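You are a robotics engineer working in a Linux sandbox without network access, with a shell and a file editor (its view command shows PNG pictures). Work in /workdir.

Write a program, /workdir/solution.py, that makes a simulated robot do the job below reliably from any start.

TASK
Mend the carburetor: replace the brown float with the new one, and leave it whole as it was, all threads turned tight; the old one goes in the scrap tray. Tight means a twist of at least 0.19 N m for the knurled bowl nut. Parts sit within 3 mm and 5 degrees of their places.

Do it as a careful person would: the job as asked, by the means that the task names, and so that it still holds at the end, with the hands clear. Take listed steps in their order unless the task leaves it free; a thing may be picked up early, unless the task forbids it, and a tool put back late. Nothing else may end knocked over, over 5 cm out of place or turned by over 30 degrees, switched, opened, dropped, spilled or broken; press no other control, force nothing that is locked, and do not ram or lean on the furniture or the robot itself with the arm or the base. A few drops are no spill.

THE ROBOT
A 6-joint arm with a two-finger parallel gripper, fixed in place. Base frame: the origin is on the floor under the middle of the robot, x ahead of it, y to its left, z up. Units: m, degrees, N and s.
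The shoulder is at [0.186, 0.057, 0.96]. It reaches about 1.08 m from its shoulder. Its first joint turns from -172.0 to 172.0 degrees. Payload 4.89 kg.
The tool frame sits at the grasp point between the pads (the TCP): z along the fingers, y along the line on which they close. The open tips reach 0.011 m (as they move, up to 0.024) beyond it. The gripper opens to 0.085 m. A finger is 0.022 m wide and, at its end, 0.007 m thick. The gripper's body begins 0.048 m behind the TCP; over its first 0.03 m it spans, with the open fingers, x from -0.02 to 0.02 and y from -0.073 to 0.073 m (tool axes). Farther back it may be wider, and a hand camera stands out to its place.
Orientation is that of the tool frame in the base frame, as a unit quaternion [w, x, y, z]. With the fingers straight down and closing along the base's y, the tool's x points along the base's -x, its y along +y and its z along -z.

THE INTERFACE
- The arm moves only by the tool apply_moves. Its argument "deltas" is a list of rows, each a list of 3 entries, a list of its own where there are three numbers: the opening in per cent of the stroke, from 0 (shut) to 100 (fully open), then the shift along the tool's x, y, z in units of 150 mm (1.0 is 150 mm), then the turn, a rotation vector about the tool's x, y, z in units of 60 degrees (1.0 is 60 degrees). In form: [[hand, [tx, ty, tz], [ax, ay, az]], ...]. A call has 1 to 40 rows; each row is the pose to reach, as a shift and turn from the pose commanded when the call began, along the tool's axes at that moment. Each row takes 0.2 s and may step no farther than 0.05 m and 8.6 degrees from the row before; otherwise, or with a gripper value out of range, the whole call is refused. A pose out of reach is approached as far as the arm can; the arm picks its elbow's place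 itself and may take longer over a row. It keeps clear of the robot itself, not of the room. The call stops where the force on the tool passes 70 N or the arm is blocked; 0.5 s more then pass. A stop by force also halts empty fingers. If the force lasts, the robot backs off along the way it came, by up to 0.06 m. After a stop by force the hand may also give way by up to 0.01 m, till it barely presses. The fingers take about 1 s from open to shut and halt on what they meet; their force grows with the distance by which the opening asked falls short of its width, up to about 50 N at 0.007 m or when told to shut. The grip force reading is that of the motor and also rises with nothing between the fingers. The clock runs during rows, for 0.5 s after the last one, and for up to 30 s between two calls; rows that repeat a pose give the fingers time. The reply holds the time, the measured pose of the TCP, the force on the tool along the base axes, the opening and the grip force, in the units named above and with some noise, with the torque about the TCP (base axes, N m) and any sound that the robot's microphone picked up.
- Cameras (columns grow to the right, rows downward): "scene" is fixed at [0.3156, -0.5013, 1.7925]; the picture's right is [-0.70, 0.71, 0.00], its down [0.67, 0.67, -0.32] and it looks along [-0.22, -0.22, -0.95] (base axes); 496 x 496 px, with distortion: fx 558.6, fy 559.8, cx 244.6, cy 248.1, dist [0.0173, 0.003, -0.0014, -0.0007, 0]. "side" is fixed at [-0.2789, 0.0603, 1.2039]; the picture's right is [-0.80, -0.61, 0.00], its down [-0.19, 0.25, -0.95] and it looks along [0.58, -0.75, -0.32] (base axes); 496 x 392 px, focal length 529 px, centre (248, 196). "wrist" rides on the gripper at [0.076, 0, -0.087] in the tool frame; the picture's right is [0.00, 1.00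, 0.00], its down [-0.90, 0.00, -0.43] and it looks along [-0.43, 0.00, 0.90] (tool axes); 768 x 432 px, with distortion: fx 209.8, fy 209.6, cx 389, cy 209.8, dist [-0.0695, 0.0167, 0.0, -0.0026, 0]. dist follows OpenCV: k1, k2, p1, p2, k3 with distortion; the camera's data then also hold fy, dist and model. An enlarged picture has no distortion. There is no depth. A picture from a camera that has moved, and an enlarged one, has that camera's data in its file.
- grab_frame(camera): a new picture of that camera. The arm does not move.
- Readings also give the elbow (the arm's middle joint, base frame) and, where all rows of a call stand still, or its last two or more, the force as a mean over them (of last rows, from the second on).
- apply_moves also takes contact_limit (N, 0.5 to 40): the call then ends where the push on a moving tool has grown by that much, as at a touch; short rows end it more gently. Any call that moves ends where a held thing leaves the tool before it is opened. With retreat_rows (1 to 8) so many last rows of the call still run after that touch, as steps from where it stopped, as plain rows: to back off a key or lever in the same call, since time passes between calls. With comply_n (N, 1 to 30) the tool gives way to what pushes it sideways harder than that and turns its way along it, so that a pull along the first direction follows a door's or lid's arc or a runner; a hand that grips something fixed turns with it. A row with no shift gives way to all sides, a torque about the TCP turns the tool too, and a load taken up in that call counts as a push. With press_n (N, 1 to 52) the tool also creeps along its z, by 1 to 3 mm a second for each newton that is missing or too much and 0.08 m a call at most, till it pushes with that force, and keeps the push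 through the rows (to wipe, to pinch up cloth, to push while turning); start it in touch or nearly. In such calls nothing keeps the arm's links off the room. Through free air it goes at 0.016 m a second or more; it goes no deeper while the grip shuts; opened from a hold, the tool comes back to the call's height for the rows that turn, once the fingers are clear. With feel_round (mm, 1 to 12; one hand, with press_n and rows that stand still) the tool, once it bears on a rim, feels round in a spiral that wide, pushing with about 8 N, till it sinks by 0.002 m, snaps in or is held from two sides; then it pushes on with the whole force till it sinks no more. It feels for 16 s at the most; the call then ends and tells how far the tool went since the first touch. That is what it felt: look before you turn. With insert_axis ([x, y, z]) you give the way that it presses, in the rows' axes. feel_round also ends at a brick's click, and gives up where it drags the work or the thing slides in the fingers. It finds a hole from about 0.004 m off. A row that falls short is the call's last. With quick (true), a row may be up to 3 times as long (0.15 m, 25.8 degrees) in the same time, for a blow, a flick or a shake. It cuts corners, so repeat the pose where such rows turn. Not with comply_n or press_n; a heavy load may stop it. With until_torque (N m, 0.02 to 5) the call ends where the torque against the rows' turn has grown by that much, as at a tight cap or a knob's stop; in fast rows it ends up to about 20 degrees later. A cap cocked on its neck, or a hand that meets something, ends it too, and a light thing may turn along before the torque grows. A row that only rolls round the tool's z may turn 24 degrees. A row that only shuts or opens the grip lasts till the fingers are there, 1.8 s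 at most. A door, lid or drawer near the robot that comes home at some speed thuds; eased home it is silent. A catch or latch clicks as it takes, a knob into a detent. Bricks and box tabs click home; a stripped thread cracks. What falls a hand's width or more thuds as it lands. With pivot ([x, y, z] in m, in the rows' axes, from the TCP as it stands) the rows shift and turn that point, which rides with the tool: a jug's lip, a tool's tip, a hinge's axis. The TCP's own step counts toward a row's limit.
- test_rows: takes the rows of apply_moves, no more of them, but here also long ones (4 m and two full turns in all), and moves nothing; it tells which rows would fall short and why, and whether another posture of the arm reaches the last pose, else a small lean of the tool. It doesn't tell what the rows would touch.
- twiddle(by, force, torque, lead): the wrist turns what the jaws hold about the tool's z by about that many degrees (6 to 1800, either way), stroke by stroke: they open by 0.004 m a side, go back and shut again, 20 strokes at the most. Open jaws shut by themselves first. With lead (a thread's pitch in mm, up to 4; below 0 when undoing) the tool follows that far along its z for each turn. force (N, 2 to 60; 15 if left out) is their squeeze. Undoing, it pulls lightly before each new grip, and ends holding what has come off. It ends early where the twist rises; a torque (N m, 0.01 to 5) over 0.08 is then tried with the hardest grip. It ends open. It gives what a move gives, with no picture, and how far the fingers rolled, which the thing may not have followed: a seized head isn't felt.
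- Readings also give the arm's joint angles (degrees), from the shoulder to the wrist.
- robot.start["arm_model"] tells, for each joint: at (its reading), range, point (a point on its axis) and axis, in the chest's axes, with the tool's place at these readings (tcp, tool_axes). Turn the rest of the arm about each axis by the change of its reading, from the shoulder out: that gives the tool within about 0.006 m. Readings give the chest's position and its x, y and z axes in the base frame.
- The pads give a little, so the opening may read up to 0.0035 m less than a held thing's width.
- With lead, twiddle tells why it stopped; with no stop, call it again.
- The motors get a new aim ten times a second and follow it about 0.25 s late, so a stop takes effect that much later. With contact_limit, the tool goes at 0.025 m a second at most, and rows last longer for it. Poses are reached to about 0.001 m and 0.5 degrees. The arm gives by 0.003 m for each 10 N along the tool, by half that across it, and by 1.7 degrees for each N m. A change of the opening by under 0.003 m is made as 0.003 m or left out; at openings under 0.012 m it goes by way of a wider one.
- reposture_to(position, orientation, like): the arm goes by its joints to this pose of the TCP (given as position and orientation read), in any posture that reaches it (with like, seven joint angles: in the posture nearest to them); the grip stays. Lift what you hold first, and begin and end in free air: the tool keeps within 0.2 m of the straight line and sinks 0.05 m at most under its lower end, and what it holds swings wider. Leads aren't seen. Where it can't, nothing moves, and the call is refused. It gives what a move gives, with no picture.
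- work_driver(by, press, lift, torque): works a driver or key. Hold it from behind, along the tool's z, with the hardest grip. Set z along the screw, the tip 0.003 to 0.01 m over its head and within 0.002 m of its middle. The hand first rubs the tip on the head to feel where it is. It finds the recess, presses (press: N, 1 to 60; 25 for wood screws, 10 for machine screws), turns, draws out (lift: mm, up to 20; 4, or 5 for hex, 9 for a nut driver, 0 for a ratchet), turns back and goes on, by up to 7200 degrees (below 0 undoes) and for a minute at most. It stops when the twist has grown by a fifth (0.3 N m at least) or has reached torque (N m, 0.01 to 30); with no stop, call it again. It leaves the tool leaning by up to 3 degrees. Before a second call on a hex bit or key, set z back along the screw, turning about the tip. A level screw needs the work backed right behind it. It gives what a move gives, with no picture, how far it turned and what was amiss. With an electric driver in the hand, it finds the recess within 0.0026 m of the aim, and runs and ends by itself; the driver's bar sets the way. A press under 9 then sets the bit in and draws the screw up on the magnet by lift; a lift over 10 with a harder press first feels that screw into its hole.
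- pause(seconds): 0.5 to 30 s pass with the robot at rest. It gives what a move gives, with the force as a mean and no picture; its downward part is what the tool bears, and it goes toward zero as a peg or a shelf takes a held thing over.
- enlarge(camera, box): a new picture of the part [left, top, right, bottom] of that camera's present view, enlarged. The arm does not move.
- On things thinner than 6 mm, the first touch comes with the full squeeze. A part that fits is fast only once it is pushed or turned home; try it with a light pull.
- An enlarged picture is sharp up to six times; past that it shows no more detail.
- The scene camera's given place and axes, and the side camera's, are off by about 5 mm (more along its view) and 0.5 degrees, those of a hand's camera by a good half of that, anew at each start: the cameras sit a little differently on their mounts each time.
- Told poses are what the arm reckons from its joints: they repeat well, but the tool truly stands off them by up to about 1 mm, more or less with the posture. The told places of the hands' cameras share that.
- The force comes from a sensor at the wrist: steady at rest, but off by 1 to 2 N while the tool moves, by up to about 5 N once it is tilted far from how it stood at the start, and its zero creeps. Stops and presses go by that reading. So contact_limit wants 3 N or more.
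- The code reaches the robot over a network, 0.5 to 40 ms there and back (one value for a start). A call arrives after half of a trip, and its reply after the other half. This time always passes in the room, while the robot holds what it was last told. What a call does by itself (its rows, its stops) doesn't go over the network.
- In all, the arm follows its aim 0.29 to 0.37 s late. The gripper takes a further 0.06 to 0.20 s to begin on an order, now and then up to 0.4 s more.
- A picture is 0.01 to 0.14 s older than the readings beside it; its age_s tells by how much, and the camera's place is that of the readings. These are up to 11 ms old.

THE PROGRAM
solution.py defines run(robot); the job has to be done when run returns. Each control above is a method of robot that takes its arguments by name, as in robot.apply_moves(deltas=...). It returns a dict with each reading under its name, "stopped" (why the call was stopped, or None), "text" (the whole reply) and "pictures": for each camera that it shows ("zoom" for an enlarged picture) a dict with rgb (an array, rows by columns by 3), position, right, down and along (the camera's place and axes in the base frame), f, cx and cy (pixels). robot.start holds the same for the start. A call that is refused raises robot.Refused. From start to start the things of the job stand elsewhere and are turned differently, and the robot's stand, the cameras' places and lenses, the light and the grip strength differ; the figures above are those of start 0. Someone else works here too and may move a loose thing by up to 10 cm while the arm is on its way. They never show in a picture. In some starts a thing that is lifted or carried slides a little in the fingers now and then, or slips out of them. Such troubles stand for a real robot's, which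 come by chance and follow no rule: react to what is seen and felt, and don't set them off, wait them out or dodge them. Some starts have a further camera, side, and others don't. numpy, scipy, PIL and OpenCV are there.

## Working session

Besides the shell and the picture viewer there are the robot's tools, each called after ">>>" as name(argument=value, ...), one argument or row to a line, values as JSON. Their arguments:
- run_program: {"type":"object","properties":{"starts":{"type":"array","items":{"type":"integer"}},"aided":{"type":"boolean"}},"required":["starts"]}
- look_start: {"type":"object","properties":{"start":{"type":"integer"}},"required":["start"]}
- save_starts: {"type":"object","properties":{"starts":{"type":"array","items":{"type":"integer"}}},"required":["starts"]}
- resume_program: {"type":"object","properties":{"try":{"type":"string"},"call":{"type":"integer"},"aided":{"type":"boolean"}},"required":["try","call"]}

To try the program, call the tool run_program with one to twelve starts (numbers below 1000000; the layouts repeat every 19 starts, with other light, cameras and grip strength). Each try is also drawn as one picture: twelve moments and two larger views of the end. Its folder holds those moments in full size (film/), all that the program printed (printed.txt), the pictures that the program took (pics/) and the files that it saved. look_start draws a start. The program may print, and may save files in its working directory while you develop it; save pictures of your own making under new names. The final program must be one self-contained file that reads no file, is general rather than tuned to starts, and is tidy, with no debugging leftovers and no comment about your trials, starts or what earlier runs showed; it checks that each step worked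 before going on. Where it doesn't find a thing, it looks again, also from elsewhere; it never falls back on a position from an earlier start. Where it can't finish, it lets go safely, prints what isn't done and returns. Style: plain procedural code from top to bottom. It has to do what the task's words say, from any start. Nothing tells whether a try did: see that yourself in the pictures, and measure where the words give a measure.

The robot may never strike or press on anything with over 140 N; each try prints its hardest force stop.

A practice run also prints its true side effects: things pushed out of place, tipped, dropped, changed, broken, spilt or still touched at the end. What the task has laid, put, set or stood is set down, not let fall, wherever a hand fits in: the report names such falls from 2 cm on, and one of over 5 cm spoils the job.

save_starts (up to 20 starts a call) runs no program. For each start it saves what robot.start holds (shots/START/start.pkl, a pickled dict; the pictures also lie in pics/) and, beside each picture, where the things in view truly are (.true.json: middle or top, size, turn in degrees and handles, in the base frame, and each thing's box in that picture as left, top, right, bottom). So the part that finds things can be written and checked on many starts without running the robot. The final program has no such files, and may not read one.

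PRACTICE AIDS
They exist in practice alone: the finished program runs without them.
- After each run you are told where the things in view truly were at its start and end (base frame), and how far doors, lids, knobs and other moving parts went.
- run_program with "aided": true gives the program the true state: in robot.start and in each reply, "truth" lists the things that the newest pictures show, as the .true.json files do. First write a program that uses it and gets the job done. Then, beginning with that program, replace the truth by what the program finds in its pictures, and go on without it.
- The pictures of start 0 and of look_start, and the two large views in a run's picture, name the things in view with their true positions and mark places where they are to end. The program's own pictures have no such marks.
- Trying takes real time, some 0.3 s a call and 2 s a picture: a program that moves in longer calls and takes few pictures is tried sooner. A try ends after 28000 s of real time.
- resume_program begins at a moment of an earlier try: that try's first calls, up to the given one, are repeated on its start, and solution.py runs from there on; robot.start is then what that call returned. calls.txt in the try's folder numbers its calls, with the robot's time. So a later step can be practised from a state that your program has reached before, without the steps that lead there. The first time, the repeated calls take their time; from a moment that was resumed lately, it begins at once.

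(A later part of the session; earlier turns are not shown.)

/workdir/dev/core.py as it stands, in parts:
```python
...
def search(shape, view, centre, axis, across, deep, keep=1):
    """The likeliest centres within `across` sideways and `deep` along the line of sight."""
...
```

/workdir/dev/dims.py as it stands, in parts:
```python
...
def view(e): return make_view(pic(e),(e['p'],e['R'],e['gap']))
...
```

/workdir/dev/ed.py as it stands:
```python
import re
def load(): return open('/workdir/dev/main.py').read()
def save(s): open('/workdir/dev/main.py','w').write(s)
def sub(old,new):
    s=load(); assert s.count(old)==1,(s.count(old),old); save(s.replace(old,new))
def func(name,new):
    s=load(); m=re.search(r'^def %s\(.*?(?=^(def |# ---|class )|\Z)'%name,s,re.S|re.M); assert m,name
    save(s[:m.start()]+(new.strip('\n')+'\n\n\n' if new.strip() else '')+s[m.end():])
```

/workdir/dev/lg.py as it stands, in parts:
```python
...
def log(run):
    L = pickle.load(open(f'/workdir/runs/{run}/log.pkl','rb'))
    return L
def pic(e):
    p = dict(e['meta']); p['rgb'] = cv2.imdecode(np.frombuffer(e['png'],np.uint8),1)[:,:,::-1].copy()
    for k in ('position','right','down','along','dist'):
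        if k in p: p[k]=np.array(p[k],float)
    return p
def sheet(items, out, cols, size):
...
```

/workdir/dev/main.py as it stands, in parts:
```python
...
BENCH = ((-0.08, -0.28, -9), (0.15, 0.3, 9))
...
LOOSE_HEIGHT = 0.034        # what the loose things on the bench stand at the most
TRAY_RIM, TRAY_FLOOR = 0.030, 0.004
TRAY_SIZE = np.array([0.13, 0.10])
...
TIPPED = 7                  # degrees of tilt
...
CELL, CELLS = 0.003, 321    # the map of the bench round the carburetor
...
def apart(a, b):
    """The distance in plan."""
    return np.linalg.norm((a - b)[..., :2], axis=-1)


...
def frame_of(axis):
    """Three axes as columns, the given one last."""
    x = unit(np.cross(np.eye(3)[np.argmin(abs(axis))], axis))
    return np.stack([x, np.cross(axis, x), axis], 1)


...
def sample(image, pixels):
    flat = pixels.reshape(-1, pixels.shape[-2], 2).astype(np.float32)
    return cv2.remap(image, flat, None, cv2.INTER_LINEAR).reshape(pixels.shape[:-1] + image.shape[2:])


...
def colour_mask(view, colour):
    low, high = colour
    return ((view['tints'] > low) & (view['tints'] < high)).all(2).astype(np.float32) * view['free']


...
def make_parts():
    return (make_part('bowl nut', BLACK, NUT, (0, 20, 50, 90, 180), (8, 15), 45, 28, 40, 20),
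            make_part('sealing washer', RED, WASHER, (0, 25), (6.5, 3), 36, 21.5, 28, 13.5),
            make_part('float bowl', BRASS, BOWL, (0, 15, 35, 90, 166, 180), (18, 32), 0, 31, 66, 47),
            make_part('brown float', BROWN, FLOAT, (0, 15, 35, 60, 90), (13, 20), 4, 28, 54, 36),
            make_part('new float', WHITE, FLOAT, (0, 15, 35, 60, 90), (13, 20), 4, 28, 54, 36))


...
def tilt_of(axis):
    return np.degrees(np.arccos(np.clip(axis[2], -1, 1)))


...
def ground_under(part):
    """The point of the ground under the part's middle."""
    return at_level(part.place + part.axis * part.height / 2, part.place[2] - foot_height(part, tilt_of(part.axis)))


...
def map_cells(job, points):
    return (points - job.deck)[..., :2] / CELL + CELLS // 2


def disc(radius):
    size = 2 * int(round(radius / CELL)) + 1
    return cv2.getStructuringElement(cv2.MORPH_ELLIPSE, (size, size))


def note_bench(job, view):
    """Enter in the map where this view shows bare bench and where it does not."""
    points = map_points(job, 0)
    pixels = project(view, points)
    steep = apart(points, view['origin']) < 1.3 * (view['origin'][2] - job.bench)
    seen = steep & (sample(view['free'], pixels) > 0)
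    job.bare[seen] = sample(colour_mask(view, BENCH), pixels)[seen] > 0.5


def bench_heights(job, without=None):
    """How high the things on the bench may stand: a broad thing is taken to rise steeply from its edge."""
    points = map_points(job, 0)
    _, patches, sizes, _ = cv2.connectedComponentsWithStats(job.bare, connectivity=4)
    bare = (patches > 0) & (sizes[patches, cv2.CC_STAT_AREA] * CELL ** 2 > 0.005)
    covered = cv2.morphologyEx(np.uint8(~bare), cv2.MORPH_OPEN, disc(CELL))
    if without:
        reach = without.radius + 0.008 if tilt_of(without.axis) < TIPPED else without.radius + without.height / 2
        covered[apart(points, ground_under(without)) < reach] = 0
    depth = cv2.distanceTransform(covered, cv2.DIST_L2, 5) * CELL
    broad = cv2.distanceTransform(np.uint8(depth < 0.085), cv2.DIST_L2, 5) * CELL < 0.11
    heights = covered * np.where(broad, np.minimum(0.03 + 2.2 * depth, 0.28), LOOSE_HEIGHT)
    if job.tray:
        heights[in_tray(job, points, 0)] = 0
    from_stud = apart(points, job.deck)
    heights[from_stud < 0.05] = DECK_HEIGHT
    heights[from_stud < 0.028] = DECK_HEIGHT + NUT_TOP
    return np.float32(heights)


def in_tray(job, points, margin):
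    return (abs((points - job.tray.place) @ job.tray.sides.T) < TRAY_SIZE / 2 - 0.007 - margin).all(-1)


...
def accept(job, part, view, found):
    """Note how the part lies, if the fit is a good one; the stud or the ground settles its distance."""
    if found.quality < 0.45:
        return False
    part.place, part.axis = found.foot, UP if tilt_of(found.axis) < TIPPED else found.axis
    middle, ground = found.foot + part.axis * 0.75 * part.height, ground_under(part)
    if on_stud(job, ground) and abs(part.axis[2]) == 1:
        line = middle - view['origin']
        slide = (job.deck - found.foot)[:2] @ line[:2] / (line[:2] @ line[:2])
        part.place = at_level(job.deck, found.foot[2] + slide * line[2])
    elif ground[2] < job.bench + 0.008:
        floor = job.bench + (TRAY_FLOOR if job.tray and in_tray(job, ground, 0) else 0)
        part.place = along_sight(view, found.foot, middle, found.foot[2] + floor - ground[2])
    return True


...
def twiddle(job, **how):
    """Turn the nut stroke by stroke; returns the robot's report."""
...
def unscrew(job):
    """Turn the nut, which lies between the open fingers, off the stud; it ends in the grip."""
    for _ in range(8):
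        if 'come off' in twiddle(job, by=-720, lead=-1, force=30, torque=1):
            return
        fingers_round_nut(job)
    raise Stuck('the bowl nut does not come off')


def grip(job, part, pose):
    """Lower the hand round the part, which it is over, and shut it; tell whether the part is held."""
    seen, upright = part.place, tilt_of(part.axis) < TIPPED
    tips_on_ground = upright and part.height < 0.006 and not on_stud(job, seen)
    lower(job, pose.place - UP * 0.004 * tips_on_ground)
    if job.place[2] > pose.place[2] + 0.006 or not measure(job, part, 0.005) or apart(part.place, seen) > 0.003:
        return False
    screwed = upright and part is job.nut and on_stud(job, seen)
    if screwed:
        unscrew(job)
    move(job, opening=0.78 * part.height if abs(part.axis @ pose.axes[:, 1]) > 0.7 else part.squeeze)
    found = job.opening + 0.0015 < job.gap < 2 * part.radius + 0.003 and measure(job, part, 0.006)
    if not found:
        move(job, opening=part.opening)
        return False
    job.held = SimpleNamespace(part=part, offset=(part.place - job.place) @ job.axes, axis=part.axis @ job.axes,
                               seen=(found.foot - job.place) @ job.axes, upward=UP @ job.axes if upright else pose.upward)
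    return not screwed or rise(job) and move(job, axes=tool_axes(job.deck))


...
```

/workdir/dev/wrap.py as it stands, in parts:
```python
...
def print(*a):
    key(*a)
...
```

```bash
cd /workdir && python - <<'E'
import sys; sys.path.insert(0,'dev')
from lg import *
L=log('022_start10')
for i in range(13,27):
    e=L[i]
    print(i,e['tag'],e['p'],[ {k:v for k,v in t.items() if k in('centre','tilt','yaw','turn','moved','state')} for t in e['truth'] if 'nut' in t['name']])
print([t for t in L[20]['truth'] if 'nut' in t['name'] or 'carb' in t['name']])
sheet([(pic(L[i])['rgb'],str(i)) for i in (14,16,17,20,21,22,23,24,25)],'/tmp/m1.png',3,512)
E
for d in runs/0*; do n=$(grep -c "> unscrew" $d/out.txt 2>/dev/null); [ "${n:-0}" -gt 1 ] && echo $d $n; done
```

```text
13 29 find bowl nut/inspect bowl nut [ 0.8747 -0.1206  0.9111] [{'centre': [0.875, -0.12, 0.854], 'yaw': -90.0, 'tilt': 0}, {'centre': [0.831, 0.261, 0.754], 'yaw': -90.0, 'tilt': 0}]
14 33 take bowl nut/measure bowl nut [ 0.875  -0.12    0.8761] [{'centre': [0.875, -0.12, 0.854], 'yaw': -90.0, 'tilt': 0}, {'centre': [0.831, 0.261, 0.754], 'yaw': -90.0, 'tilt': 0}]
15 36 unscrew/measure bowl nut [ 0.8747 -0.1208  0.8788] [{'centre': [0.875, -0.12, 0.856], 'yaw': -87.0, 'tilt': 0}, {'centre': [0.831, 0.261, 0.754], 'yaw': -90.0, 'tilt': 0}]
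16 40 unscrew/measure bowl nut [ 0.875  -0.1209  0.8799] [{'centre': [0.875, -0.12, 0.858], 'yaw': -85.0, 'tilt': 0}, {'centre': [0.831, 0.261, 0.754], 'yaw': -90.0, 'tilt': 0}]
17 44 take bowl nut/measure bowl nut [ 0.8756 -0.12    0.8871] [{'centre': [0.875, -0.12, 0.865], 'yaw': -84.0, 'tilt': 0}, {'centre': [0.831, 0.261, 0.754], 'yaw': -90.0, 'tilt': 0}]
18 51 find bowl nut/inspect bowl nut [ 0.8753 -0.1201  0.9106] [{'centre': [0.875, -0.12, 0.86], 'yaw': -85.0, 'tilt': 0}, {'centre': [0.831, 0.261, 0.754], 'yaw': -90.0, 'tilt': 0}]
19 52 find bowl nut/inspect bowl nut [ 0.8753 -0.1201  0.9106] [{'centre': [0.875, -0.12, 0.86], 'yaw': -85.0, 'tilt': 0}, {'centre': [0.831, 0.261, 0.754], 'yaw': -90.0, 'tilt': 0}]
20 56 take bowl nut/measure bowl nut [ 0.8748 -0.1203  0.8819] [{'centre': [0.875, -0.12, 0.86], 'yaw': -85.0, 'tilt': 0}, {'centre': [0.831, 0.261, 0.754], 'yaw': -90.0, 'tilt': 0}]
21 59 unscrew/measure bowl nut [ 0.8755 -0.1204  0.883 ] [{'centre': [0.875, -0.12, 0.86], 'yaw': -83.0, 'tilt': 0}, {'centre': [0.831, 0.261, 0.754], 'yaw': -90.0, 'tilt': 0}]
22 63 unscrew/measure bowl nut [ 0.8751 -0.1206  0.8835] [{'centre': [0.875, -0.12, 0.86], 'yaw': -83.0, 'tilt': 0}, {'centre': [0.831, 0.261, 0.754], 'yaw': -90.0, 'tilt': 0}]
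23 67 unscrew/measure bowl nut [ 0.8753 -0.1202  0.8839] [{'centre': [0.875, -0.12, 0.86], 'yaw': -82.0, 'tilt': 0}, {'centre': [0.831, 0.261, 0.754], 'yaw': -90.0, 'tilt': 0}]
24 71 unscrew/measure bowl nut [ 0.8752 -0.1203  0.8823] [{'centre': [0.875, -0.12, 0.86], 'yaw': -83.0, 'tilt': 0}, {'centre': [0.831, 0.261, 0.754], 'yaw': -90.0, 'tilt': 0}]
25 75 take bowl nut/measure bowl nut [ 0.8753 -0.1195  0.8891] [{'centre': [0.875, -0.119, 0.867], 'yaw': 98.0, 'tilt': 1}, {'centre': [0.831, 0.261, 0.754], 'yaw': -90.0, 'tilt': 0}]
26 81 park/hover [ 0.7552 -0.1213  0.8118] [{'centre': [0.764, -0.125, 0.747], 'yaw': -45.0, 'tilt': 0}, {'centre': [0.831, 0.261, 0.754], 'yaw': -90.0, 'tilt': 0}, {'centre': [0.831, 0.317, 0.754], 'yaw': -90.0, 'tilt': 0}]
[{'name': 'knurled bowl nut', 'centre': [0.875, -0.12, 0.86], 'size': [0.025, 0.025, 0.015], 'yaw': -85.0, 'tilt': 0, 'foot_top_z': [0.853, 0.868]}, {'name': 'carburetor parts board', 'centre': [0.865, -0.315, 0.752], 'size': [0.2, 0.1, 0.024], 'yaw': -90.0, 'tilt': 0, 'foot_top_z': [0.74, 0.763]}, {'name': 'carburetor leaflet', 'centre': [1.153, -0.184, 0.873], 'size': [0.42, 0.193, 0.265], 'yaw': -104.0, 'tilt': 0, 'foot_top_z': [0.74, 1.005]}, {'name': 'tall flange nut', 'centre': [0.831, 0.261, 0.754], 'size': [0.016, 0.016, 0.013], 'yaw': -90.0, 'tilt': 0, 'foot_top_z': [0.748, 0.761]}]
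runs/022_start10 2
runs/022_start14 2
```

View /tmp/m1.png

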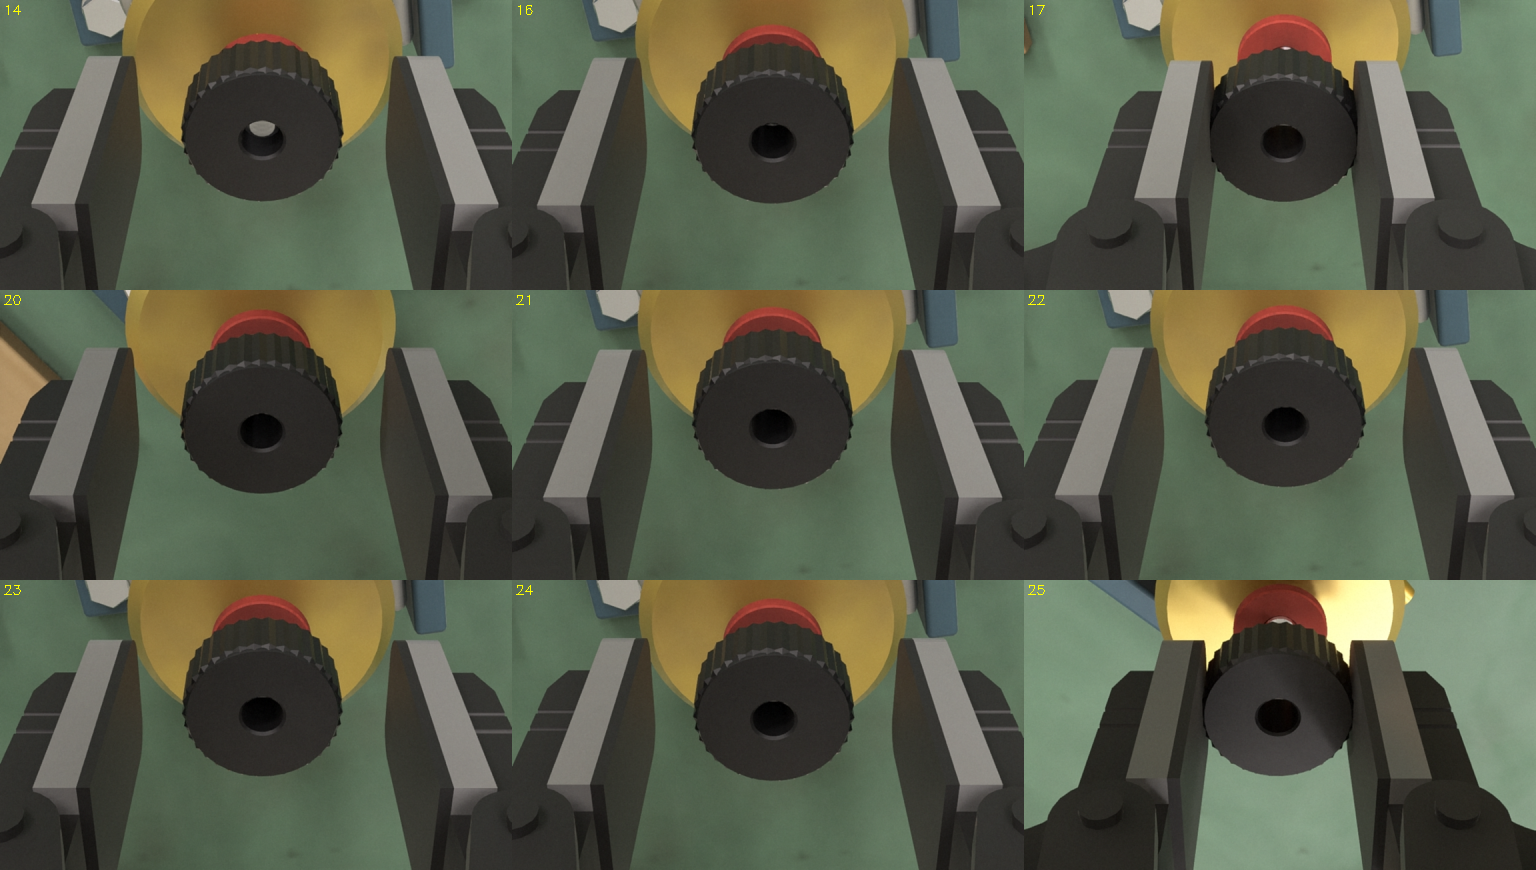

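```bash
cd /workdir && grep -n -E "twiddle|KEY|accept bowl nut True" runs/022_start14/out.txt | sed 's/wrist_force.*gripper_force//' | cut -c1-330 | head -60; cat runs/022_start10/printed.txt | tail -30 | cut -c1-300
```

```text
50:[30 32.2]       < accept bowl nut True q 0.92 tilt 0 head 0 true ([-20.0, -875.0, 854.0], 0, True) place [-20.0, -875.5, 847.0] free-place [0.1, 0.2, 0.4] ERR [0.0, -0.5, 0.5]
63:[34 37.5]       < accept bowl nut True q 0.94 tilt 0 head 0 true ([-20.0, -875.0, 854.0], 0, True) place [-20.0, -875.5, 847.1] free-place [0.4, 0.2, 0.4] ERR [0.0, -0.5, 0.6]
66:[35 104.9]       twiddle {'by': -720, 'lead': -1, 'force': 30, 'torque': 1} 0 position: [-0.0205, -0.875, 0.8782]; : 0.2; fingers rolled: -720.0; strokes: 6
72:[37 106.0]         < accept bowl nut True q 0.92 tilt 0 head 0 true ([-20.0, -875.0, 856.0], 0, True) place [-20.0, -875.5, 848.7] free-place [0.3, 0.7, 1.0] ERR [0.0, -0.5, 0.2]
75:[39 176.3]       twiddle {'by': -720, 'lead': -1, 'force': 30, 'torque': 1} 0 position: [-0.0202, -0.8749, 0.8796]; : 0.0; fingers rolled: -720.0; strokes: 6
81:[41 177.3]         < accept bowl nut True q 0.94 tilt 0 head 0 true ([-20.0, -875.0, 858.0], 0, True) place [-20.0, -875.5, 850.8] free-place [0.1, 0.5, 0.7] ERR [0.0, -0.5, 0.3]
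84:[43 243.7]       twiddle {'by': -720, 'lead': -1, 'force': 30, 'torque': 1} 0 position: [-0.0205, -0.8752, 0.886]; : 50.4; fingers rolled: -720.0; strokes: 6; stopped: it has come off its thread and is still held
91:[45 244.7]       < accept bowl nut True q 0.96 tilt 0 head 0 true ([-20.0, -875.0, 865.0], 0, True) place [-20.0, -875.5, 857.9] free-place [0.4, 0.5, 0.8] ERR [0.0, -0.5, 0.4]
100:[49 248.6]       KEY The bowl nut slipped out of the fingers.
104:[52 251.1]       KEY dropped bowl nut row 0 from [-0.9, 60.5, 63.6] to [-0.0, 0.5, 51.7] tilt 0 fresh True
105:[52 251.1]     KEY no hover
130:[63 258.3]       < accept bowl nut True q 0.92 tilt 0 head 0 true ([-20.0, -875.0, 860.0], 0, True) place [-20.0, -875.5, 853.2] free-place [-0.1, 0.0, 0.0] ERR [0.0, -0.5, 0.7]
143:[67 263.2]       < accept bowl nut True q 0.94 tilt 0 head 0 true ([-20.0, -875.0, 860.0], 0, True) place [-20.0, -875.5, 852.9] free-place [0.0, 0.5, 0.7] ERR [0.0, -0.5, 0.4]
146:[68 336.8]       twiddle {'by': -720, 'lead': -1, 'force': 30, 'torque': 1} 0 position: [-0.0202, -0.8751, 0.8826]; : 0.0; fingers rolled: -720.0; strokes: 6
152:[70 337.8]         < accept bowl nut True q 0.95 tilt 0 head 0 true ([-20.0, -875.0, 860.0], 0, True) place [-20.0, -875.5, 853.3] free-place [0.1, 0.3, 0.4] ERR [0.0, -0.5, 0.8]
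155:[72 414.4]       twiddle {'by': -720, 'lead': -1, 'force': 30, 'torque': 1} 0 position: [-0.0202, -0.8747, 0.8835]; : 0.0; fingers rolled: -720.0; strokes: 6
161:[74 415.4]         < accept bowl nut True q 0.95 tilt 0 head 0 true ([-20.0, -875.0, 860.0], 0, True) place [-20.0, -875.5, 852.8] free-place [0.2, 0.5, 0.7] ERR [0.0, -0.5, 0.3]
164:[76 458.1]       twiddle {'by': -720, 'lead': -1, 'force': 30, 'torque': 1} 0 position: [-0.0205, -0.8748, 0.8876]; : 50.2; fingers rolled: -500.0; strokes: 4; stopped: it has come off its thread and is still held
171:[78 459.1]       < accept bowl nut True q 0.86 tilt 0 head 0 true ([-20.0, -875.0, 866.0], 0, True) place [-20.0, -875.5, 858.5] free-place [-0.5, 0.5, -0.0] ERR [0.0, -0.5, -0.0]
203:[93 477.9]       < accept bowl nut True q 0.85 tilt 0 head 0 true ([-20.0, -756.0, 747.0], 0, True) place [-19.7, -756.4, 740.3] free-place [0.1, 0.8, 2.6] ERR [0.3, -0.4, 0.8]
207:[93 477.9] KEY recovered bowl nut in 68 calls
247:[107 491.2]       KEY The sealing washer slipped out of the fingers.
251:[110 493.7]       KEY dropped sealing washer row 2 from [53.4, 72.2, 23.2] to [-106.0, 83.5, -67.3] tilt 0 fresh True
252:[110 493.7]     KEY no hover
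281:[121 500.8] KEY recovered sealing washer in 28 calls
320:[134 518.5]       KEY The float bowl slipped out of the fingers.
324:[137 521.0]       KEY dropped float bowl row 1 from [0.2, -0.1, 94.2] to [-0.0, 0.5, 17.7] tilt 0 fresh True
325:[137 521.0]     KEY no hover
396:[163 548.2] KEY recovered float bowl in 42 calls
445:[182 570.2]       KEY apply_moves heard: thud
446:[182 570.2]       KEY The brown float slipped out of the fingers.
450:[185 572.7]       KEY dropped brown float row 5 from [159.5, -0.5, 3.6] to [142.0, 19.5, -58.3] tilt 0 fresh True
451:[185 572.7]     KEY no hover
540:[219 619.7] KEY recovered brown float in 56 calls
578:[241 635.0]   KEY not taken new float 0.054
598:[254 639.2]       KEY measure off new float [20.6, -125.2, 25.4] q 0.72 tilt 56 head -86 true ([139.0, -875.0, 750.0], 0, True)
659:[283 673.1]       KEY The new float slipped out of the fingers.
663:[286 675.6]       KEY dropped new float row 1 from [160.0, 0.8, 3.8] to [160.0, 1.5, -58.3] tilt 0 fresh True
664:[286 675.6]     KEY no hover
736:[313 708.2] KEY recovered new float in 94 calls
777:[328 729.0]       KEY The float bowl slipped out of the fingers.
781:[331 731.5]       KEY dropped float bowl row 2 from [27.5, 38.4, 93.9] to [51.0, 68.5, -50.3] tilt 0 fresh True
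782:[331 731.5]     KEY no hover
848:[356 762.3]     KEY not down float bowl high [0.0, -0.4, 5.1] [-0.2 -0.6 -0.4]
872:[366 771.5] KEY recovered float bowl in 53 calls
911:[379 790.1]       KEY The sealing washer slipped out of the fingers.
915:[382 792.6]       KEY dropped sealing washer row 1 from [-106.8, 83.0, -0.6] to [-107.0, 83.5, -67.3] tilt 0 fresh True
916:[382 792.6]     KEY no hover
986:[407 819.9] KEY recovered sealing washer in 41 calls
998:[412 823.4]       < accept bowl nut True q 0.79 tilt 0 head 0 true ([-20.0, -756.0, 747.0], 0, True) place [-19.9, -756.4, 740.3] free-place [0.1, 0.6, 1.9] ERR [0.1, -0.4, 0.8]
1012:[417 833.8]       < accept bowl nut True q 0.94 tilt 0 head 0 true ([-20.0, -756.0, 747.0], 0, True) place [-19.5, -756.0, 740.3] free-place [0.0, 0.3, 0.4] ERR [0.5, 0.0, 0.8]
1019:[419 836.5]       < accept bowl nut True q 0.96 tilt 0 head 0 true ([-20.0, -756.0, 748.0], 1, True) place [-19.6, -756.2, 740.3] free-place [0.1, 0.6, 0.9] ERR [0.4, -0.2, -0.2]
1027:[422 840.2]       KEY The bowl nut slipped out of the fingers.
1031:[425 842.7]       KEY dropped bowl nut row 5 from [-0.8, -0.0, 90.2] to [-1.0, 17.5, 39.7] tilt 8 fresh True
1032:[425 842.7]     KEY no hover
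1297:[642 894.7]       KEY no hover
1704:[1036 908.5]       KEY no hover
1854:[1143 969.4] KEY Stopped: the bowl nut was not found. Not done: close the carburetor, tighten the bowl nut.
103: no hover
128: recovered sealing washer in 40 calls
143: apply_moves heard: thud
143: The float bowl slipped out of the fingers.
146: dropped float bowl row 4 from [-14.9, 125.8, 6.2] to [-40.0, 140.5, -51.1] tilt 180 fresh True
146: no hover
185: measure off float bowl [1.4, 2.7, 1.6] q 0.79 tilt 90 head 72 true ([757.0, -195.0, 766.0], 90, True)
199: recovered float bowl in 71 calls
218: The brown float slipped out of the fingers.
221: dropped brown float row 9 from [0.2, 223.8, 3.1] to [0.0, 175.5, -59.1] tilt 0 fresh True
221: no hover
249: not down brown float high [-0.2, -0.7, 13.4] [-0.4 -0.9  2. ]
256: not down brown float high [0.7, -0.7, 14.4] [-0.6  0.2 -1.2]
259: apply_moves heard: thud
259: The brown float slipped out of the fingers.
300: Stopped: the brown float was not found. Not done: scrap the brown float, fit the new float, close the carburetor, tighten the bowl nut.
calls 304 tests 46 pics 106 clock 901.7 real 989 cpu 65 nut yaw -47.0
```

```bash
cd /workdir && sed -n 40,50p runs/022_start10/calls.txt | cut -c1-200; cp solution.py /tmp/solution_keep.py; cat > solution.py <<'E'
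import numpy as np
def run(robot):
    def show(tag, r):
        print(tag, r['position'], r['wrist_force'], r['moment'], r['finger_gap'], r['stopped'], r['text'].split('\n')[-1][:150])
        return r
    def go(dz, opening, **k):
        n = int(abs(dz) / 0.004) + 1
        rows = [[opening / 0.085 * 100, [0, 0, -dz * (i + 1) / n / 0.15], [0, 0, 0]] for i in range(n)]
        return robot.apply_moves(deltas=rows + rows[-1:], **k)
    def nut():
        r = robot.grab_frame(camera='wrist')
        print([(t['centre'], t['yaw'], t['tilt']) for t in r['truth'] if 'knurled' in t['name']])
    r = show('open', go(0, 0.04)); nut()
    r = show('down', go(0.882 - r['position'][2], 0.04))
    r = show('shut', go(0, 0.02)); nut()
    r = show('pull', go(0.008, 0.02, contact_limit=6)); nut()
    r = show('rest', robot.pause(seconds=0.5))
    r = show('back', go(0.882 - r['position'][2], 0.02, contact_limit=6)); nut()
    r = show('open', go(0, 0.04)); nut()
    for by in (-180, -180, -180, -180):
        r = show('tw', robot.twiddle(by=by, lead=-1, force=30, torque=1)); nut()
        if 'come off' in r['text']: break
E
```

```text
40 176.1 s enlarge
41 177.4 s apply_moves
42 242.6 s twiddle
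43 243.7 s apply_moves
44 243.7 s enlarge
45 245.1 s apply_moves
46 247.6 s pause
47 248.6 s apply_moves
48 250.1 s apply_moves
49 250.2 s test_rows
50 251.2 s apply_moves
```

>>> resume_program(
  try="022_start10",
  call=46,
  aided=true,
)

```text
start 10: the program ran to its end; ended at 267 s after 14 calls; force stops 0; side effects: cb nut is still touched; picture: runs/023_start10/film.png
truly, at the start (base frame, m): new float middle [0.7, 0.0, 0.75], turned -46.0 degrees; float bowl middle [0.875, -0.12, 0.826], turned -90.0 degrees; knurled bowl nut middle [0.875, -0.12, 0.854], turned -90.0 degrees; scrap tray top [0.875, 0.14, 0.744], turned -90.0 degrees
truly, at the end (base frame, m): new float middle [0.7, 0.0, 0.75], turned -46.0 degrees; float bowl middle [0.875, -0.12, 0.826], turned -90.0 degrees; red sealing washer middle [0.875, -0.12, 0.845], turned -90.0 degrees; knurled bowl nut middle [0.875, -0.12, 0.866], turned 56.0 degrees; scrap tray top [0.875, 0.14, 0.744], turned -90.0 degrees; carburetor parts board middle [0.865, -0.315, 0.752], turned -90.0 degrees; carburetor leaflet middle [1.153, -0.184, 0.873], turned -104.0 degrees; scrap tray middle [0.875, 0.14, 0.755], turned -90.0 degrees; bearing cup middle [0.897, 0.261, 0.761], turned -90.0 degrees; tall flange nut middle [0.831, 0.261, 0.754], turned -90.0 degrees
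open [0.8753, -0.12, 0.9002] [0.2, 0.2, 0.8] [-0.01, 0.01, 0.0] 0.0399 None chest axes: [[1.0, 0.0, 0.0], [0.0, 1.0, 0.0], [0.0, 0.0, 1.0]]
[([0.875, -0.12, 0.86], -85.0, 0)]
down [0.8756, -0.1199, 0.8821] [0.4, 0.1, 1.0] [-0.01, 0.04, 0.02] 0.0399 None chest axes: [[1.0, 0.0, 0.0], [0.0, 1.0, 0.0], [0.0, 0.0, 1.0]]
shut [0.8756, -0.12, 0.8822] [0.2, 0.1, 1.0] [0.02, 0.0, 0.01] 0.024 None chest axes: [[1.0, 0.0, 0.0], [0.0, 1.0, 0.0], [0.0, 0.0, 1.0]]
[([0.875, -0.12, 0.86], -85.0, 0)]
pull [0.8756, -0.12, 0.8825] [-0.2, 0.3, 0.6] [-0.04, -0.04, 0.01] 0.024 stopped in row 3: the force on the tool changed by as much as was asked; the commanded pose now lies on the row's line, as far along as the tool got stopped in row 3: the force on the tool changed by as much as was asked; the commanded pose now lies on the row's line, as far along as the tool got
[([0.875, -0.12, 0.861], -84.0, 0)]
rest [0.8756, -0.12, 0.8823] [-0.2, 0.5, 0.9] [-0.07, -0.03, 0.0] 0.024 None chest axes: [[1.0, 0.0, 0.0], [0.0, 1.0, 0.0], [0.0, 0.0, 1.0]]
back [0.8756, -0.12, 0.8823] [-0.2, 0.4, 0.7] [-0.06, -0.03, 0.01] 0.024 None chest axes: [[1.0, 0.0, 0.0], [0.0, 1.0, 0.0], [0.0, 0.0, 1.0]]
[([0.875, -0.12, 0.86], -84.0, 0)]
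open [0.8756, -0.12, 0.8823] [-0.3, 0.3, 0.9] [-0.04, -0.05, 0.01] 0.0405 None chest axes: [[1.0, 0.0, 0.0], [0.0, 1.0, 0.0], [0.0, 0.0, 1.0]]
[([0.875, -0.12, 0.86], -84.0, 0)]
tw [0.8755, -0.1203, 0.8874] [-0.3, 0.2, 0.6] [-0.03, -0.05, -0.01] 0.024 it has come off its thread and is still held stopped: it has come off its thread and is still held
[([0.875, -0.12, 0.866], 56.0, 1)]
```

```bash
cd /workdir && cat > /tmp/head.py <<'E'
import numpy as np
def run(robot):
    def show(tag, r):
        print(tag, r['position'], r['wrist_force'], r['moment'], r['finger_gap'], r['stopped'], [l for l in r['text'].split('\n') if 'rolled' in l or 'strokes' in l])
        return r
    def go(dz, opening, **k):
        n = int(abs(dz) / 0.004) + 1
        rows = [[opening / 0.085 * 100, [0, 0, -dz * (i + 1) / n / 0.15], [0, 0, 0]] for i in range(n)]
        return robot.apply_moves(deltas=rows + rows[-1:], **k)
    def nut():
        r = robot.grab_frame(camera='wrist')
        print([(t['centre'], t['yaw'], t['tilt']) for t in r['truth'] if 'knurled' in t['name']])
    r = show('open', go(0, 0.04)); nut()
    r = show('down', go(0.882 - r['position'][2], 0.04))
E
cp /tmp/head.py solution.py; cat >> solution.py <<'E'
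    for by in (-180, -180, -180, -180, -180, -180):
        r = show('tw', robot.twiddle(by=by, lead=-1, force=30, torque=1)); nut()
        if 'come off' in r['text']: break
        r = show('open', go(0, 0.04))
        r = show('down', go(0.882 - r['position'][2], 0.04))
E
```

```text
(no output)
```

>>> resume_program(
  try="022_start10",
  call=46,
  aided=true,
)

```text
start 10: the program ran to its end; ended at 421 s after 27 calls; force stops 0; side effects: none; picture: runs/024_start10/film.png
truly, at the start (base frame, m): new float middle [0.7, 0.0, 0.75], turned -46.0 degrees; float bowl middle [0.875, -0.12, 0.826], turned -90.0 degrees; knurled bowl nut middle [0.875, -0.12, 0.854], turned -90.0 degrees; scrap tray top [0.875, 0.14, 0.744], turned -90.0 degrees
truly, at the end (base frame, m): new float middle [0.7, 0.0, 0.75], turned -46.0 degrees; float bowl middle [0.875, -0.12, 0.826], turned -90.0 degrees; red sealing washer middle [0.875, -0.12, 0.845], turned -90.0 degrees; knurled bowl nut middle [0.875, -0.12, 0.86], turned -82.0 degrees; scrap tray top [0.875, 0.14, 0.744], turned -90.0 degrees; carburetor parts board middle [0.865, -0.315, 0.752], turned -90.0 degrees; carburetor leaflet middle [1.153, -0.184, 0.873], turned -104.0 degrees; scrap tray middle [0.875, 0.14, 0.755], turned -90.0 degrees; bearing cup middle [0.897, 0.261, 0.761], turned -90.0 degrees; tall flange nut middle [0.831, 0.261, 0.754], turned -90.0 degrees
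open [0.8753, -0.12, 0.9002] [0.2, 0.2, 0.8] [-0.01, 0.01, 0.0] 0.0399 None []
[([0.875, -0.12, 0.86], -85.0, 0)]
down [0.8754, -0.12, 0.8821] [0.4, -0.1, 1.0] [0.02, 0.06, 0.02] 0.0399 None []
tw [0.8757, -0.1201, 0.8825] [0.2, 0.5, 0.4] [-0.08, 0.02, 0.02] 0.0363 None ['fingers rolled: -180.0', 'strokes: 3']
[([0.875, -0.12, 0.86], -82.0, 0)]
open [0.8757, -0.1202, 0.8826] [0.3, 0.6, 0.4] [-0.09, 0.04, 0.02] 0.0405 None []
down [0.8757, -0.1202, 0.8826] [0.1, 0.5, 0.6] [-0.08, 0.01, 0.01] 0.0405 None []
tw [0.8755, -0.1201, 0.8818] [0.1, 0.5, 0.4] [-0.07, 0.0, 0.01] 0.0363 None ['fingers rolled: -180.0', 'strokes: 3']
[([0.875, -0.12, 0.86], -82.0, 0)]
open [0.8755, -0.1201, 0.8818] [0.0, 0.3, 0.3] [-0.03, -0.02, 0.01] 0.0405 None []
down [0.8755, -0.1201, 0.8818] [0.2, 0.5, 0.3] [-0.07, 0.01, 0.01] 0.0405 None []
tw [0.8761, -0.1202, 0.8824] [-0.3, 0.5, 0.5] [-0.07, -0.05, 0.01] 0.0363 None ['fingers rolled: -180.0', 'strokes: 3']
[([0.875, -0.12, 0.86], -82.0, 0)]
open [0.8761, -0.1202, 0.8823] [-0.2, 0.5, 0.5] [-0.07, -0.03, 0.01] 0.0405 None []
down [0.8761, -0.1202, 0.8823] [-0.2, 0.4, 0.6] [-0.05, -0.03, 0.01] 0.0405 None []
tw [0.8769, -0.1205, 0.8828] [-0.5, 0.2, 0.8] [-0.02, -0.08, 0.01] 0.0363 None ['fingers rolled: -180.0', 'strokes: 3']
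[([0.875, -0.12, 0.86], -82.0, 0)]
open [0.8769, -0.1205, 0.8829] [-0.2, 0.4, 0.8] [-0.06, -0.04, 0.01] 0.0405 None []
down [0.8769, -0.1203, 0.8816] [-0.5, 0.3, 0.8] [-0.04, -0.1, 0.02] 0.0405 None []
tw [0.876, -0.1201, 0.8817] [0.0, 0.5, 1.0] [-0.06, -0.02, 0.01] 0.0363 None ['fingers rolled: -180.0', 'strokes: 3']
[([0.875, -0.12, 0.86], -82.0, 0)]
open [0.876, -0.1201, 0.8818] [0.2, 0.6, 0.9] [-0.09, 0.02, 0.01] 0.0405 None []
down [0.876, -0.1201, 0.8818] [0.1, 0.7, 1.0] [-0.09, -0.01, 0.01] 0.0405 None []
tw [0.8758, -0.1201, 0.8819] [-0.2, 0.5, 0.5] [-0.08, -0.05, 0.01] 0.0372 None ['fingers rolled: -180.0', 'strokes: 3']
[([0.875, -0.12, 0.86], -82.0, 0)]
open [0.8758, -0.1201, 0.8819] [-0.1, 0.3, 0.6] [-0.04, -0.04, 0.0] 0.0405 None []
down [0.8758, -0.1201, 0.8819] [-0.2, 0.4, 0.6] [-0.06, -0.06, 0.01] 0.0405 None []
```

```bash
cd /workdir && cp /tmp/head.py solution.py; cat >> solution.py <<'E'
    r = show('tw+', robot.twiddle(by=180, lead=1, force=20, torque=0.25)); nut()
    for by in (-720, -720):
        r = show('tw', robot.twiddle(by=by, lead=-1, force=30, torque=1)); nut()
        if 'come off' in r['text']: break
        r = show('open', go(0, 0.04))
        r = show('down', go(0.882 - r['position'][2], 0.04))
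E
```

```text
(no output)
```

>>> resume_program(
  try="022_start10",
  call=46,
  aided=true,
)

```text
start 10: the program ran to its end; ended at 293 s after 7 calls; force stops 0; side effects: cb nut is still touched; picture: runs/025_start10/film.png
truly, at the start (base frame, m): new float middle [0.7, 0.0, 0.75], turned -46.0 degrees; float bowl middle [0.875, -0.12, 0.826], turned -90.0 degrees; knurled bowl nut middle [0.875, -0.12, 0.854], turned -90.0 degrees; scrap tray top [0.875, 0.14, 0.744], turned -90.0 degrees
truly, at the end (base frame, m): new float middle [0.7, 0.0, 0.75], turned -46.0 degrees; float bowl middle [0.875, -0.12, 0.826], turned -90.0 degrees; red sealing washer middle [0.875, -0.12, 0.845], turned -90.0 degrees; knurled bowl nut middle [0.875, -0.12, 0.866], turned 56.0 degrees; scrap tray top [0.875, 0.14, 0.744], turned -90.0 degrees; carburetor parts board middle [0.865, -0.315, 0.752], turned -90.0 degrees; carburetor leaflet middle [1.153, -0.184, 0.873], turned -104.0 degrees; scrap tray middle [0.875, 0.14, 0.755], turned -90.0 degrees; bearing cup middle [0.897, 0.261, 0.761], turned -90.0 degrees; tall flange nut middle [0.831, 0.261, 0.754], turned -90.0 degrees
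open [0.8753, -0.12, 0.9002] [0.2, 0.2, 0.8] [-0.01, 0.01, 0.0] 0.0399 None []
[([0.875, -0.12, 0.86], -85.0, 0)]
down [0.8755, -0.12, 0.882] [0.4, 0.1, 1.0] [-0.01, 0.04, 0.02] 0.0399 None []
tw+ [0.8756, -0.12, 0.8819] [0.1, 0.4, 0.9] [-0.04, 0.03, 0.01] 0.0363 None ['fingers rolled: 180.0', 'strokes: 3']
[([0.875, -0.12, 0.86], 96.0, 0)]
tw [0.8758, -0.1201, 0.8882] [-0.1, 0.4, 0.3] [-0.06, -0.01, 0.0] 0.024 it has come off its thread and is still held ['fingers rolled: -320.0', 'strokes: 3']
[([0.875, -0.12, 0.866], 56.0, 2)]
```

```bash
cd /workdir && python - <<'E'
import re,glob,numpy as np,collections
D=collections.defaultdict(list)
for f in sorted(glob.glob('runs/02[012]_*/out.txt')):
    L=open(f).read().split('\n')
    for i,l in enumerate(L):
        m=re.search(r'< accept (.*?) True q (\S+) tilt (\d+).*true \(\[(.*?)\], (\d+), True\) place \[(.*?)\] free-place \[(.*?)\] ERR \[(.*?)\]',l)
        if m:
            t=[float(x) for x in m[4].split(',')]; fp=[float(x) for x in m[7].split(',')]; er=[float(x) for x in m[8].split(',')]
            kind='inspect' if 'inspect' in L[i+1] or 'grab_frame' in ' '.join(L[i-4:i]) else 'near'
            if t[2]<770 and abs(er[2])<3 and fp[2]!=0: D[m[1],kind,int(m[3])>7].append((fp[2],f[5:16],l[:12]))
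for k,v in sorted(D.items()):
    a=np.array([x[0] for x in v]); print(k,len(a),'mean %.1f sd %.1f'%(a.mean(),a.std()),np.sort(a)[:3],np.sort(a)[-5:])
E
```

```text
('bowl nut', 'inspect', False) 55 mean 1.4 sd 0.8 [-0.8 -0.5 -0.4] [2.4 2.4 2.6 2.6 3.3]
('bowl nut', 'inspect', True) 21 mean 0.8 sd 1.1 [-1.1 -1.  -0.7] [1.7 1.8 1.8 2.7 2.9]
('bowl nut', 'near', False) 34 mean 0.5 sd 0.3 [-0.3 -0.1 -0.1] [0.9 0.9 1.  1.1 1.1]
('bowl nut', 'near', True) 37 mean 0.9 sd 1.8 [-1.4 -1.  -0.9] [1.5 3.5 4.5 5.7 7.9]
('brown float', 'inspect', False) 34 mean -0.4 sd 0.2 [-0.7 -0.6 -0.6] [-0.2 -0.2 -0.1 -0.1  0.3]
('brown float', 'inspect', True) 13 mean -0.8 sd 0.5 [-2.  -0.9 -0.9] [-0.7 -0.6 -0.5 -0.1  0.1]
('brown float', 'near', False) 20 mean 0.2 sd 0.2 [-0.2  0.1  0.1] [0.3 0.3 0.3 0.4 0.7]
('brown float', 'near', True) 15 mean -0.0 sd 0.3 [-0.6 -0.5 -0.4] [0.2 0.2 0.4 0.4 0.5]
('float bowl', 'inspect', False) 35 mean -0.1 sd 0.2 [-0.4 -0.3 -0.3] [0.2 0.2 0.2 0.2 0.2]
('float bowl', 'inspect', True) 35 mean -1.5 sd 0.8 [-3.1 -2.2 -2.2] [-0.2 -0.2 -0.1  0.4  0.8]
('float bowl', 'near', False) 35 mean 0.1 sd 0.2 [-0.3 -0.3 -0.2] [0.3 0.3 0.4 0.4 0.4]
('float bowl', 'near', True) 34 mean -0.7 sd 0.5 [-1.6 -1.6 -1.6] [-0.1 -0.1 -0.1 -0.1  0.1]
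('new float', 'inspect', False) 31 mean -0.1 sd 0.2 [-0.5 -0.4 -0.3] [0.1 0.1 0.3 0.5 0.5]
('new float', 'near', False) 50 mean 0.3 sd 0.2 [-0.1 -0.1 -0.1] [0.5 0.6 0.6 0.6 0.7]
('sealing washer', 'inspect', False) 61 mean -0.2 sd 1.6 [-4.3 -4.2 -3.8] [1.3 1.3 1.4 1.4 1.8]
('sealing washer', 'inspect', True) 1 mean -2.3 sd 0.0 [-2.3] [-2.3]
('sealing washer', 'near', False) 35 mean -0.2 sd 0.3 [-0.9 -0.8 -0.7] [0.2 0.3 0.3 0.3 0.4]
```

```bash
cd /workdir && grep -n -E "KEY|accept" runs/022_start8/out.txt | grep -v "> accept" | cut -c1-250 | tail -32
```

```text
666:[274 575.1]       KEY measure off brown float [1.2, 1.7, -8.1] q 0.75 tilt 92 head 81 true ([906.0, -163.0, 768.0], 87, True)
667:[274 575.1]       < accept brown float True q 0.75 tilt 92 head 81 true ([906.0, -163.0, 768.0], 87, True) place [905.6, -171.3, 760.3] free-place [-1.5, -1.8, 6.9] ERR [1.2, 1.7, -8.1]
681:[279 591.2]       KEY MISSED brown float measure brown float q 0.42 tilt 91 head 82 true ([906.0, -163.0, 768.0], 87, True)
682:[279 591.2]       < accept brown float False q 0.42 tilt 91 head 82 true ([906.0, -163.0, 768.0], 87, True) at [906.3, -158.9, 766.9]
684:[279 591.2]   KEY not taken brown float 0.0539
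697:[285 599.2]       KEY measure off brown float [0.9, 1.5, -8.1] q 0.77 tilt 92 head 81 true ([906.0, -163.0, 768.0], 87, True)
698:[285 599.2]       < accept brown float True q 0.77 tilt 92 head 81 true ([906.0, -163.0, 768.0], 87, True) place [905.4, -171.4, 760.3] free-place [-1.5, -1.9, 7.1] ERR [0.9, 1.5, -8.1]
708:[289 612.5]   KEY not taken brown float 0.0539
722:[296 617.4]       KEY measure off brown float [0.3, 0.4, -8.1] q 0.87 tilt 88 head -99 true ([906.0, -163.0, 768.0], 87, True)
723:[296 617.4]       < accept brown float True q 0.87 tilt 88 head -99 true ([906.0, -163.0, 768.0], 87, True) place [907.9, -152.6, 759.5] free-place [-0.9, -0.9, 6.6] ERR [0.3, 0.4, -8.1]
737:[301 633.6]       KEY measure off brown float [-1.8, -7.0, -8.1] q 0.75 tilt 87 head -99 true ([906.0, -163.0, 768.0], 87, True)
738:[301 633.6]       < accept brown float True q 0.75 tilt 87 head -99 true ([906.0, -163.0, 768.0], 87, True) place [905.8, -160.0, 759.5] free-place [1.1, 6.4, 7.3] ERR [-1.8, -7.0, -8.1]
740:[301 633.6]   KEY not taken brown float 0.0539
753:[307 641.8]       KEY measure off brown float [0.6, 2.2, -8.1] q 0.70 tilt 92 head 81 true ([906.0, -163.0, 768.0], 87, True)
754:[307 641.8]       < accept brown float True q 0.70 tilt 92 head 81 true ([906.0, -163.0, 768.0], 87, True) place [905.0, -170.8, 760.4] free-place [-1.1, -2.6, 7.2] ERR [0.6, 2.2, -8.1]
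768:[312 658.0]       KEY MISSED brown float measure brown float q 0.39 tilt 92 head 81 true ([906.0, -163.0, 768.0], 87, True)
769:[312 658.0]       < accept brown float False q 0.39 tilt 92 head 81 true ([906.0, -163.0, 768.0], 87, True) at [906.2, -157.8, 767.0]
771:[312 658.0]   KEY not taken brown float 0.0539
785:[319 666.5]       KEY measure off brown float [0.3, 0.6, -8.1] q 0.87 tilt 88 head -99 true ([906.0, -163.0, 768.0], 87, True)
786:[319 666.5]       < accept brown float True q 0.87 tilt 88 head -99 true ([906.0, -163.0, 768.0], 87, True) place [907.9, -152.5, 759.5] free-place [-0.9, -0.9, 6.5] ERR [0.3, 0.6, -8.1]
800:[324 679.2]       KEY measure off brown float [-0.1, 4.8, -8.0] q 0.56 tilt 87 head -99 true ([906.0, -163.0, 768.0], 87, True)
801:[324 679.2]       < accept brown float True q 0.56 tilt 87 head -99 true ([906.0, -163.0, 768.0], 87, True) place [907.5, -148.3, 759.5] free-place [-0.8, -5.3, 7.1] ERR [-0.1, 4.8, -8.0]
803:[324 679.2]   KEY not taken brown float 0.0539
816:[330 684.3]       KEY measure off brown float [0.4, 0.5, -8.1] q 0.87 tilt 88 head -99 true ([906.0, -163.0, 768.0], 87, True)
817:[330 684.3]       < accept brown float True q 0.87 tilt 88 head -99 true ([906.0, -163.0, 768.0], 87, True) place [908.0, -152.5, 759.5] free-place [-1.0, -0.9, 6.9] ERR [0.4, 0.5, -8.1]
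831:[335 699.8]       KEY measure off brown float [-1.9, -7.1, -8.1] q 0.75 tilt 87 head -99 true ([906.0, -163.0, 768.0], 87, True)
832:[335 699.8]       < accept brown float True q 0.75 tilt 87 head -99 true ([906.0, -163.0, 768.0], 87, True) place [905.7, -160.2, 759.5] free-place [1.2, 6.4, 7.3] ERR [-1.9, -7.1, -8.1]
834:[335 699.8]   KEY not taken brown float 0.0539
847:[341 707.9]       KEY measure off brown float [0.4, 2.2, -8.1] q 0.70 tilt 92 head 81 true ([906.0, -163.0, 768.0], 87, True)
848:[341 707.9]       < accept brown float True q 0.70 tilt 92 head 81 true ([906.0, -163.0, 768.0], 87, True) place [904.9, -170.8, 760.3] free-place [-1.1, -2.5, 7.0] ERR [0.4, 2.2, -8.1]
858:[345 721.4]   KEY not taken brown float 0.0539
860:[345 721.4] KEY Stopped: the brown float did not get to its place. Not done: scrap the brown float, fit the new float, close the carburetor, tighten the bowl nut.
```

```bash
cd /workdir && python - <<'E'
import sys; sys.path.insert(0,'dev')
from ed import *
sub('''    for _ in range(8):
        if 'come off' in twiddle(job, by=-720, lead=-1, force=30, torque=1):
            return
''','''    for _ in range(8):
        if job.nut.place[2] > job.deck[2] + job.nut.seat - 0.001:
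            twiddle(job, by=180, lead=1, force=20, torque=0.25)
        if 'come off' in twiddle(job, by=-800, lead=-1, force=30, torque=1):
            return
''')
sub('''    """Turn the nut, which lies between the open fingers, off the stud; it ends in the grip."""
''','''    """Turn the nut, which lies between the open fingers, off the stud; it ends in the grip.

    A nut that has caught on the very start of its thread is first turned on a little.
    """
''')
sub('''    elif ground[2] < job.bench + 0.008:
        floor = job.bench + (TRAY_FLOOR if job.tray and in_tray(job, ground, 0) else 0)
        part.place''','''    elif ground[2] < floor + 0.005:
        part.place''')
sub('''    middle, ground = found.foot + part.axis * 0.75 * part.height, ground_under(part)
''','''    middle, ground = found.foot + part.axis * 0.75 * part.height, ground_under(part)
    floor = job.bench + (TRAY_FLOOR if job.tray and in_tray(job, ground, 0) else 0)
''')
sub("2 * part.radius + 0.003 and measure","2 * part.radius + 0.001 and measure")
sub("(0, 20, 50, 90, 180)","(0, 20, 50, 90, 160, 180)")
sub("WASHER, (0, 25)","WASHER, (0, 25, 90)")
sub('''    job.bare[seen] = sample(colour_mask(view, BENCH), pixels)[seen] > 0.5
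''','''    job.bare[seen], job.eye = sample(colour_mask(view, BENCH), pixels)[seen] > 0.5, view['origin']
''')
sub('''    covered = cv2.morphologyEx(np.uint8(~bare), cv2.MORPH_OPEN, disc(CELL))
    if without:
        reach = without.radius + 0.008 if tilt_of(without.axis) < TIPPED else without.radius + without.height / 2
        covered[apart(points, ground_under(without)) < reach] = 0
''','''    covered = np.uint8(~bare)
    if without:
        hull = without.place + without.hull @ frame_of(without.axis).T
        hidden = hull + (hull - job.eye) * (hull[:, 2:] - job.bench) / (job.eye[2] - hull[:, 2:])
        cv2.fillConvexPoly(covered, cv2.convexHull(np.int32(map_cells(job, np.vstack([hull, hidden])).round())), 0)
    covered = cv2.morphologyEx(covered, cv2.MORPH_OPEN, disc(CELL))
''')
sub('''    if job.tray:
        heights[in_tray(job, points, 0)] = 0
''','''    if job.tray:
        heights[in_tray(job, points, -TRAY_WALL)] = TRAY_RIM
        heights[in_tray(job, points, 0)] = 0
''')
sub("TRAY_SIZE / 2 - 0.007 - margin","TRAY_SIZE / 2 - TRAY_WALL - margin")
sub("TRAY_RIM, TRAY_FLOOR = 0.030, 0.004","TRAY_RIM, TRAY_FLOOR, TRAY_WALL = 0.030, 0.004, 0.007")
E
grep -n -E "KEY|accept|pic" runs/022_start17/out.txt | grep -v "> accept" | cut -c1-200 | tail -42
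```

```text
268:[130 324.3]       enlarge wrist pic 53
270:[131 324.3]     grab_frame scene pic 54
276:[134 328.7]       grab_frame wrist pic 55
277:[135 328.7]       enlarge wrist pic 56
284:[138 331.4]       grab_frame wrist pic 57
285:[139 331.4]       enlarge wrist pic 58
289:[142 335.3]     grab_frame wrist pic 59
295:[145 338.6]       grab_frame wrist pic 60
296:[146 338.6]       enlarge wrist pic 61
304:[150 341.5]       grab_frame wrist pic 62
305:[151 341.5]       enlarge wrist pic 63
307:[152 341.5]     grab_frame scene pic 64
310:[155 344.8]     grab_frame wrist pic 65
316:[158 347.4]       grab_frame wrist pic 66
317:[159 347.4]       enlarge wrist pic 67
324:[162 350.6]       grab_frame wrist pic 68
325:[163 350.6]       enlarge wrist pic 69
332:[166 353.9]       grab_frame wrist pic 70
333:[167 353.9]       enlarge wrist pic 71
335:[168 353.9]     grab_frame scene pic 72
341:[171 356.9]       grab_frame wrist pic 73
342:[172 356.9]       enlarge wrist pic 74
349:[175 360.0]       grab_frame wrist pic 75
350:[176 360.0]       enlarge wrist pic 76
354:[179 364.4]     grab_frame wrist pic 77
360:[182 367.1]       grab_frame wrist pic 78
361:[183 367.1]       enlarge wrist pic 79
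368:[186 370.9]       grab_frame wrist pic 80
369:[187 370.9]       enlarge wrist pic 81
371:[188 370.9]     grab_frame scene pic 82
377:[191 374.4]       grab_frame wrist pic 83
378:[192 374.4]       enlarge wrist pic 84
385:[195 376.6]       grab_frame wrist pic 85
386:[196 376.6]       enlarge wrist pic 86
390:[199 380.9]     grab_frame wrist pic 87
396:[202 384.6]       grab_frame wrist pic 88
397:[203 384.6]       enlarge wrist pic 89
404:[206 388.3]       grab_frame wrist pic 90
405:[207 388.3]       enlarge wrist pic 91
407:[208 388.3]     grab_frame scene pic 92
408:[208 388.3] KEY Stopped: the sealing washer was not found. Not done: open the carburetor, scrap the brown float, fit the new float, close the carburetor, tighten the bowl nut.
413:[212 393.8]   grab_frame wrist pic 93
```

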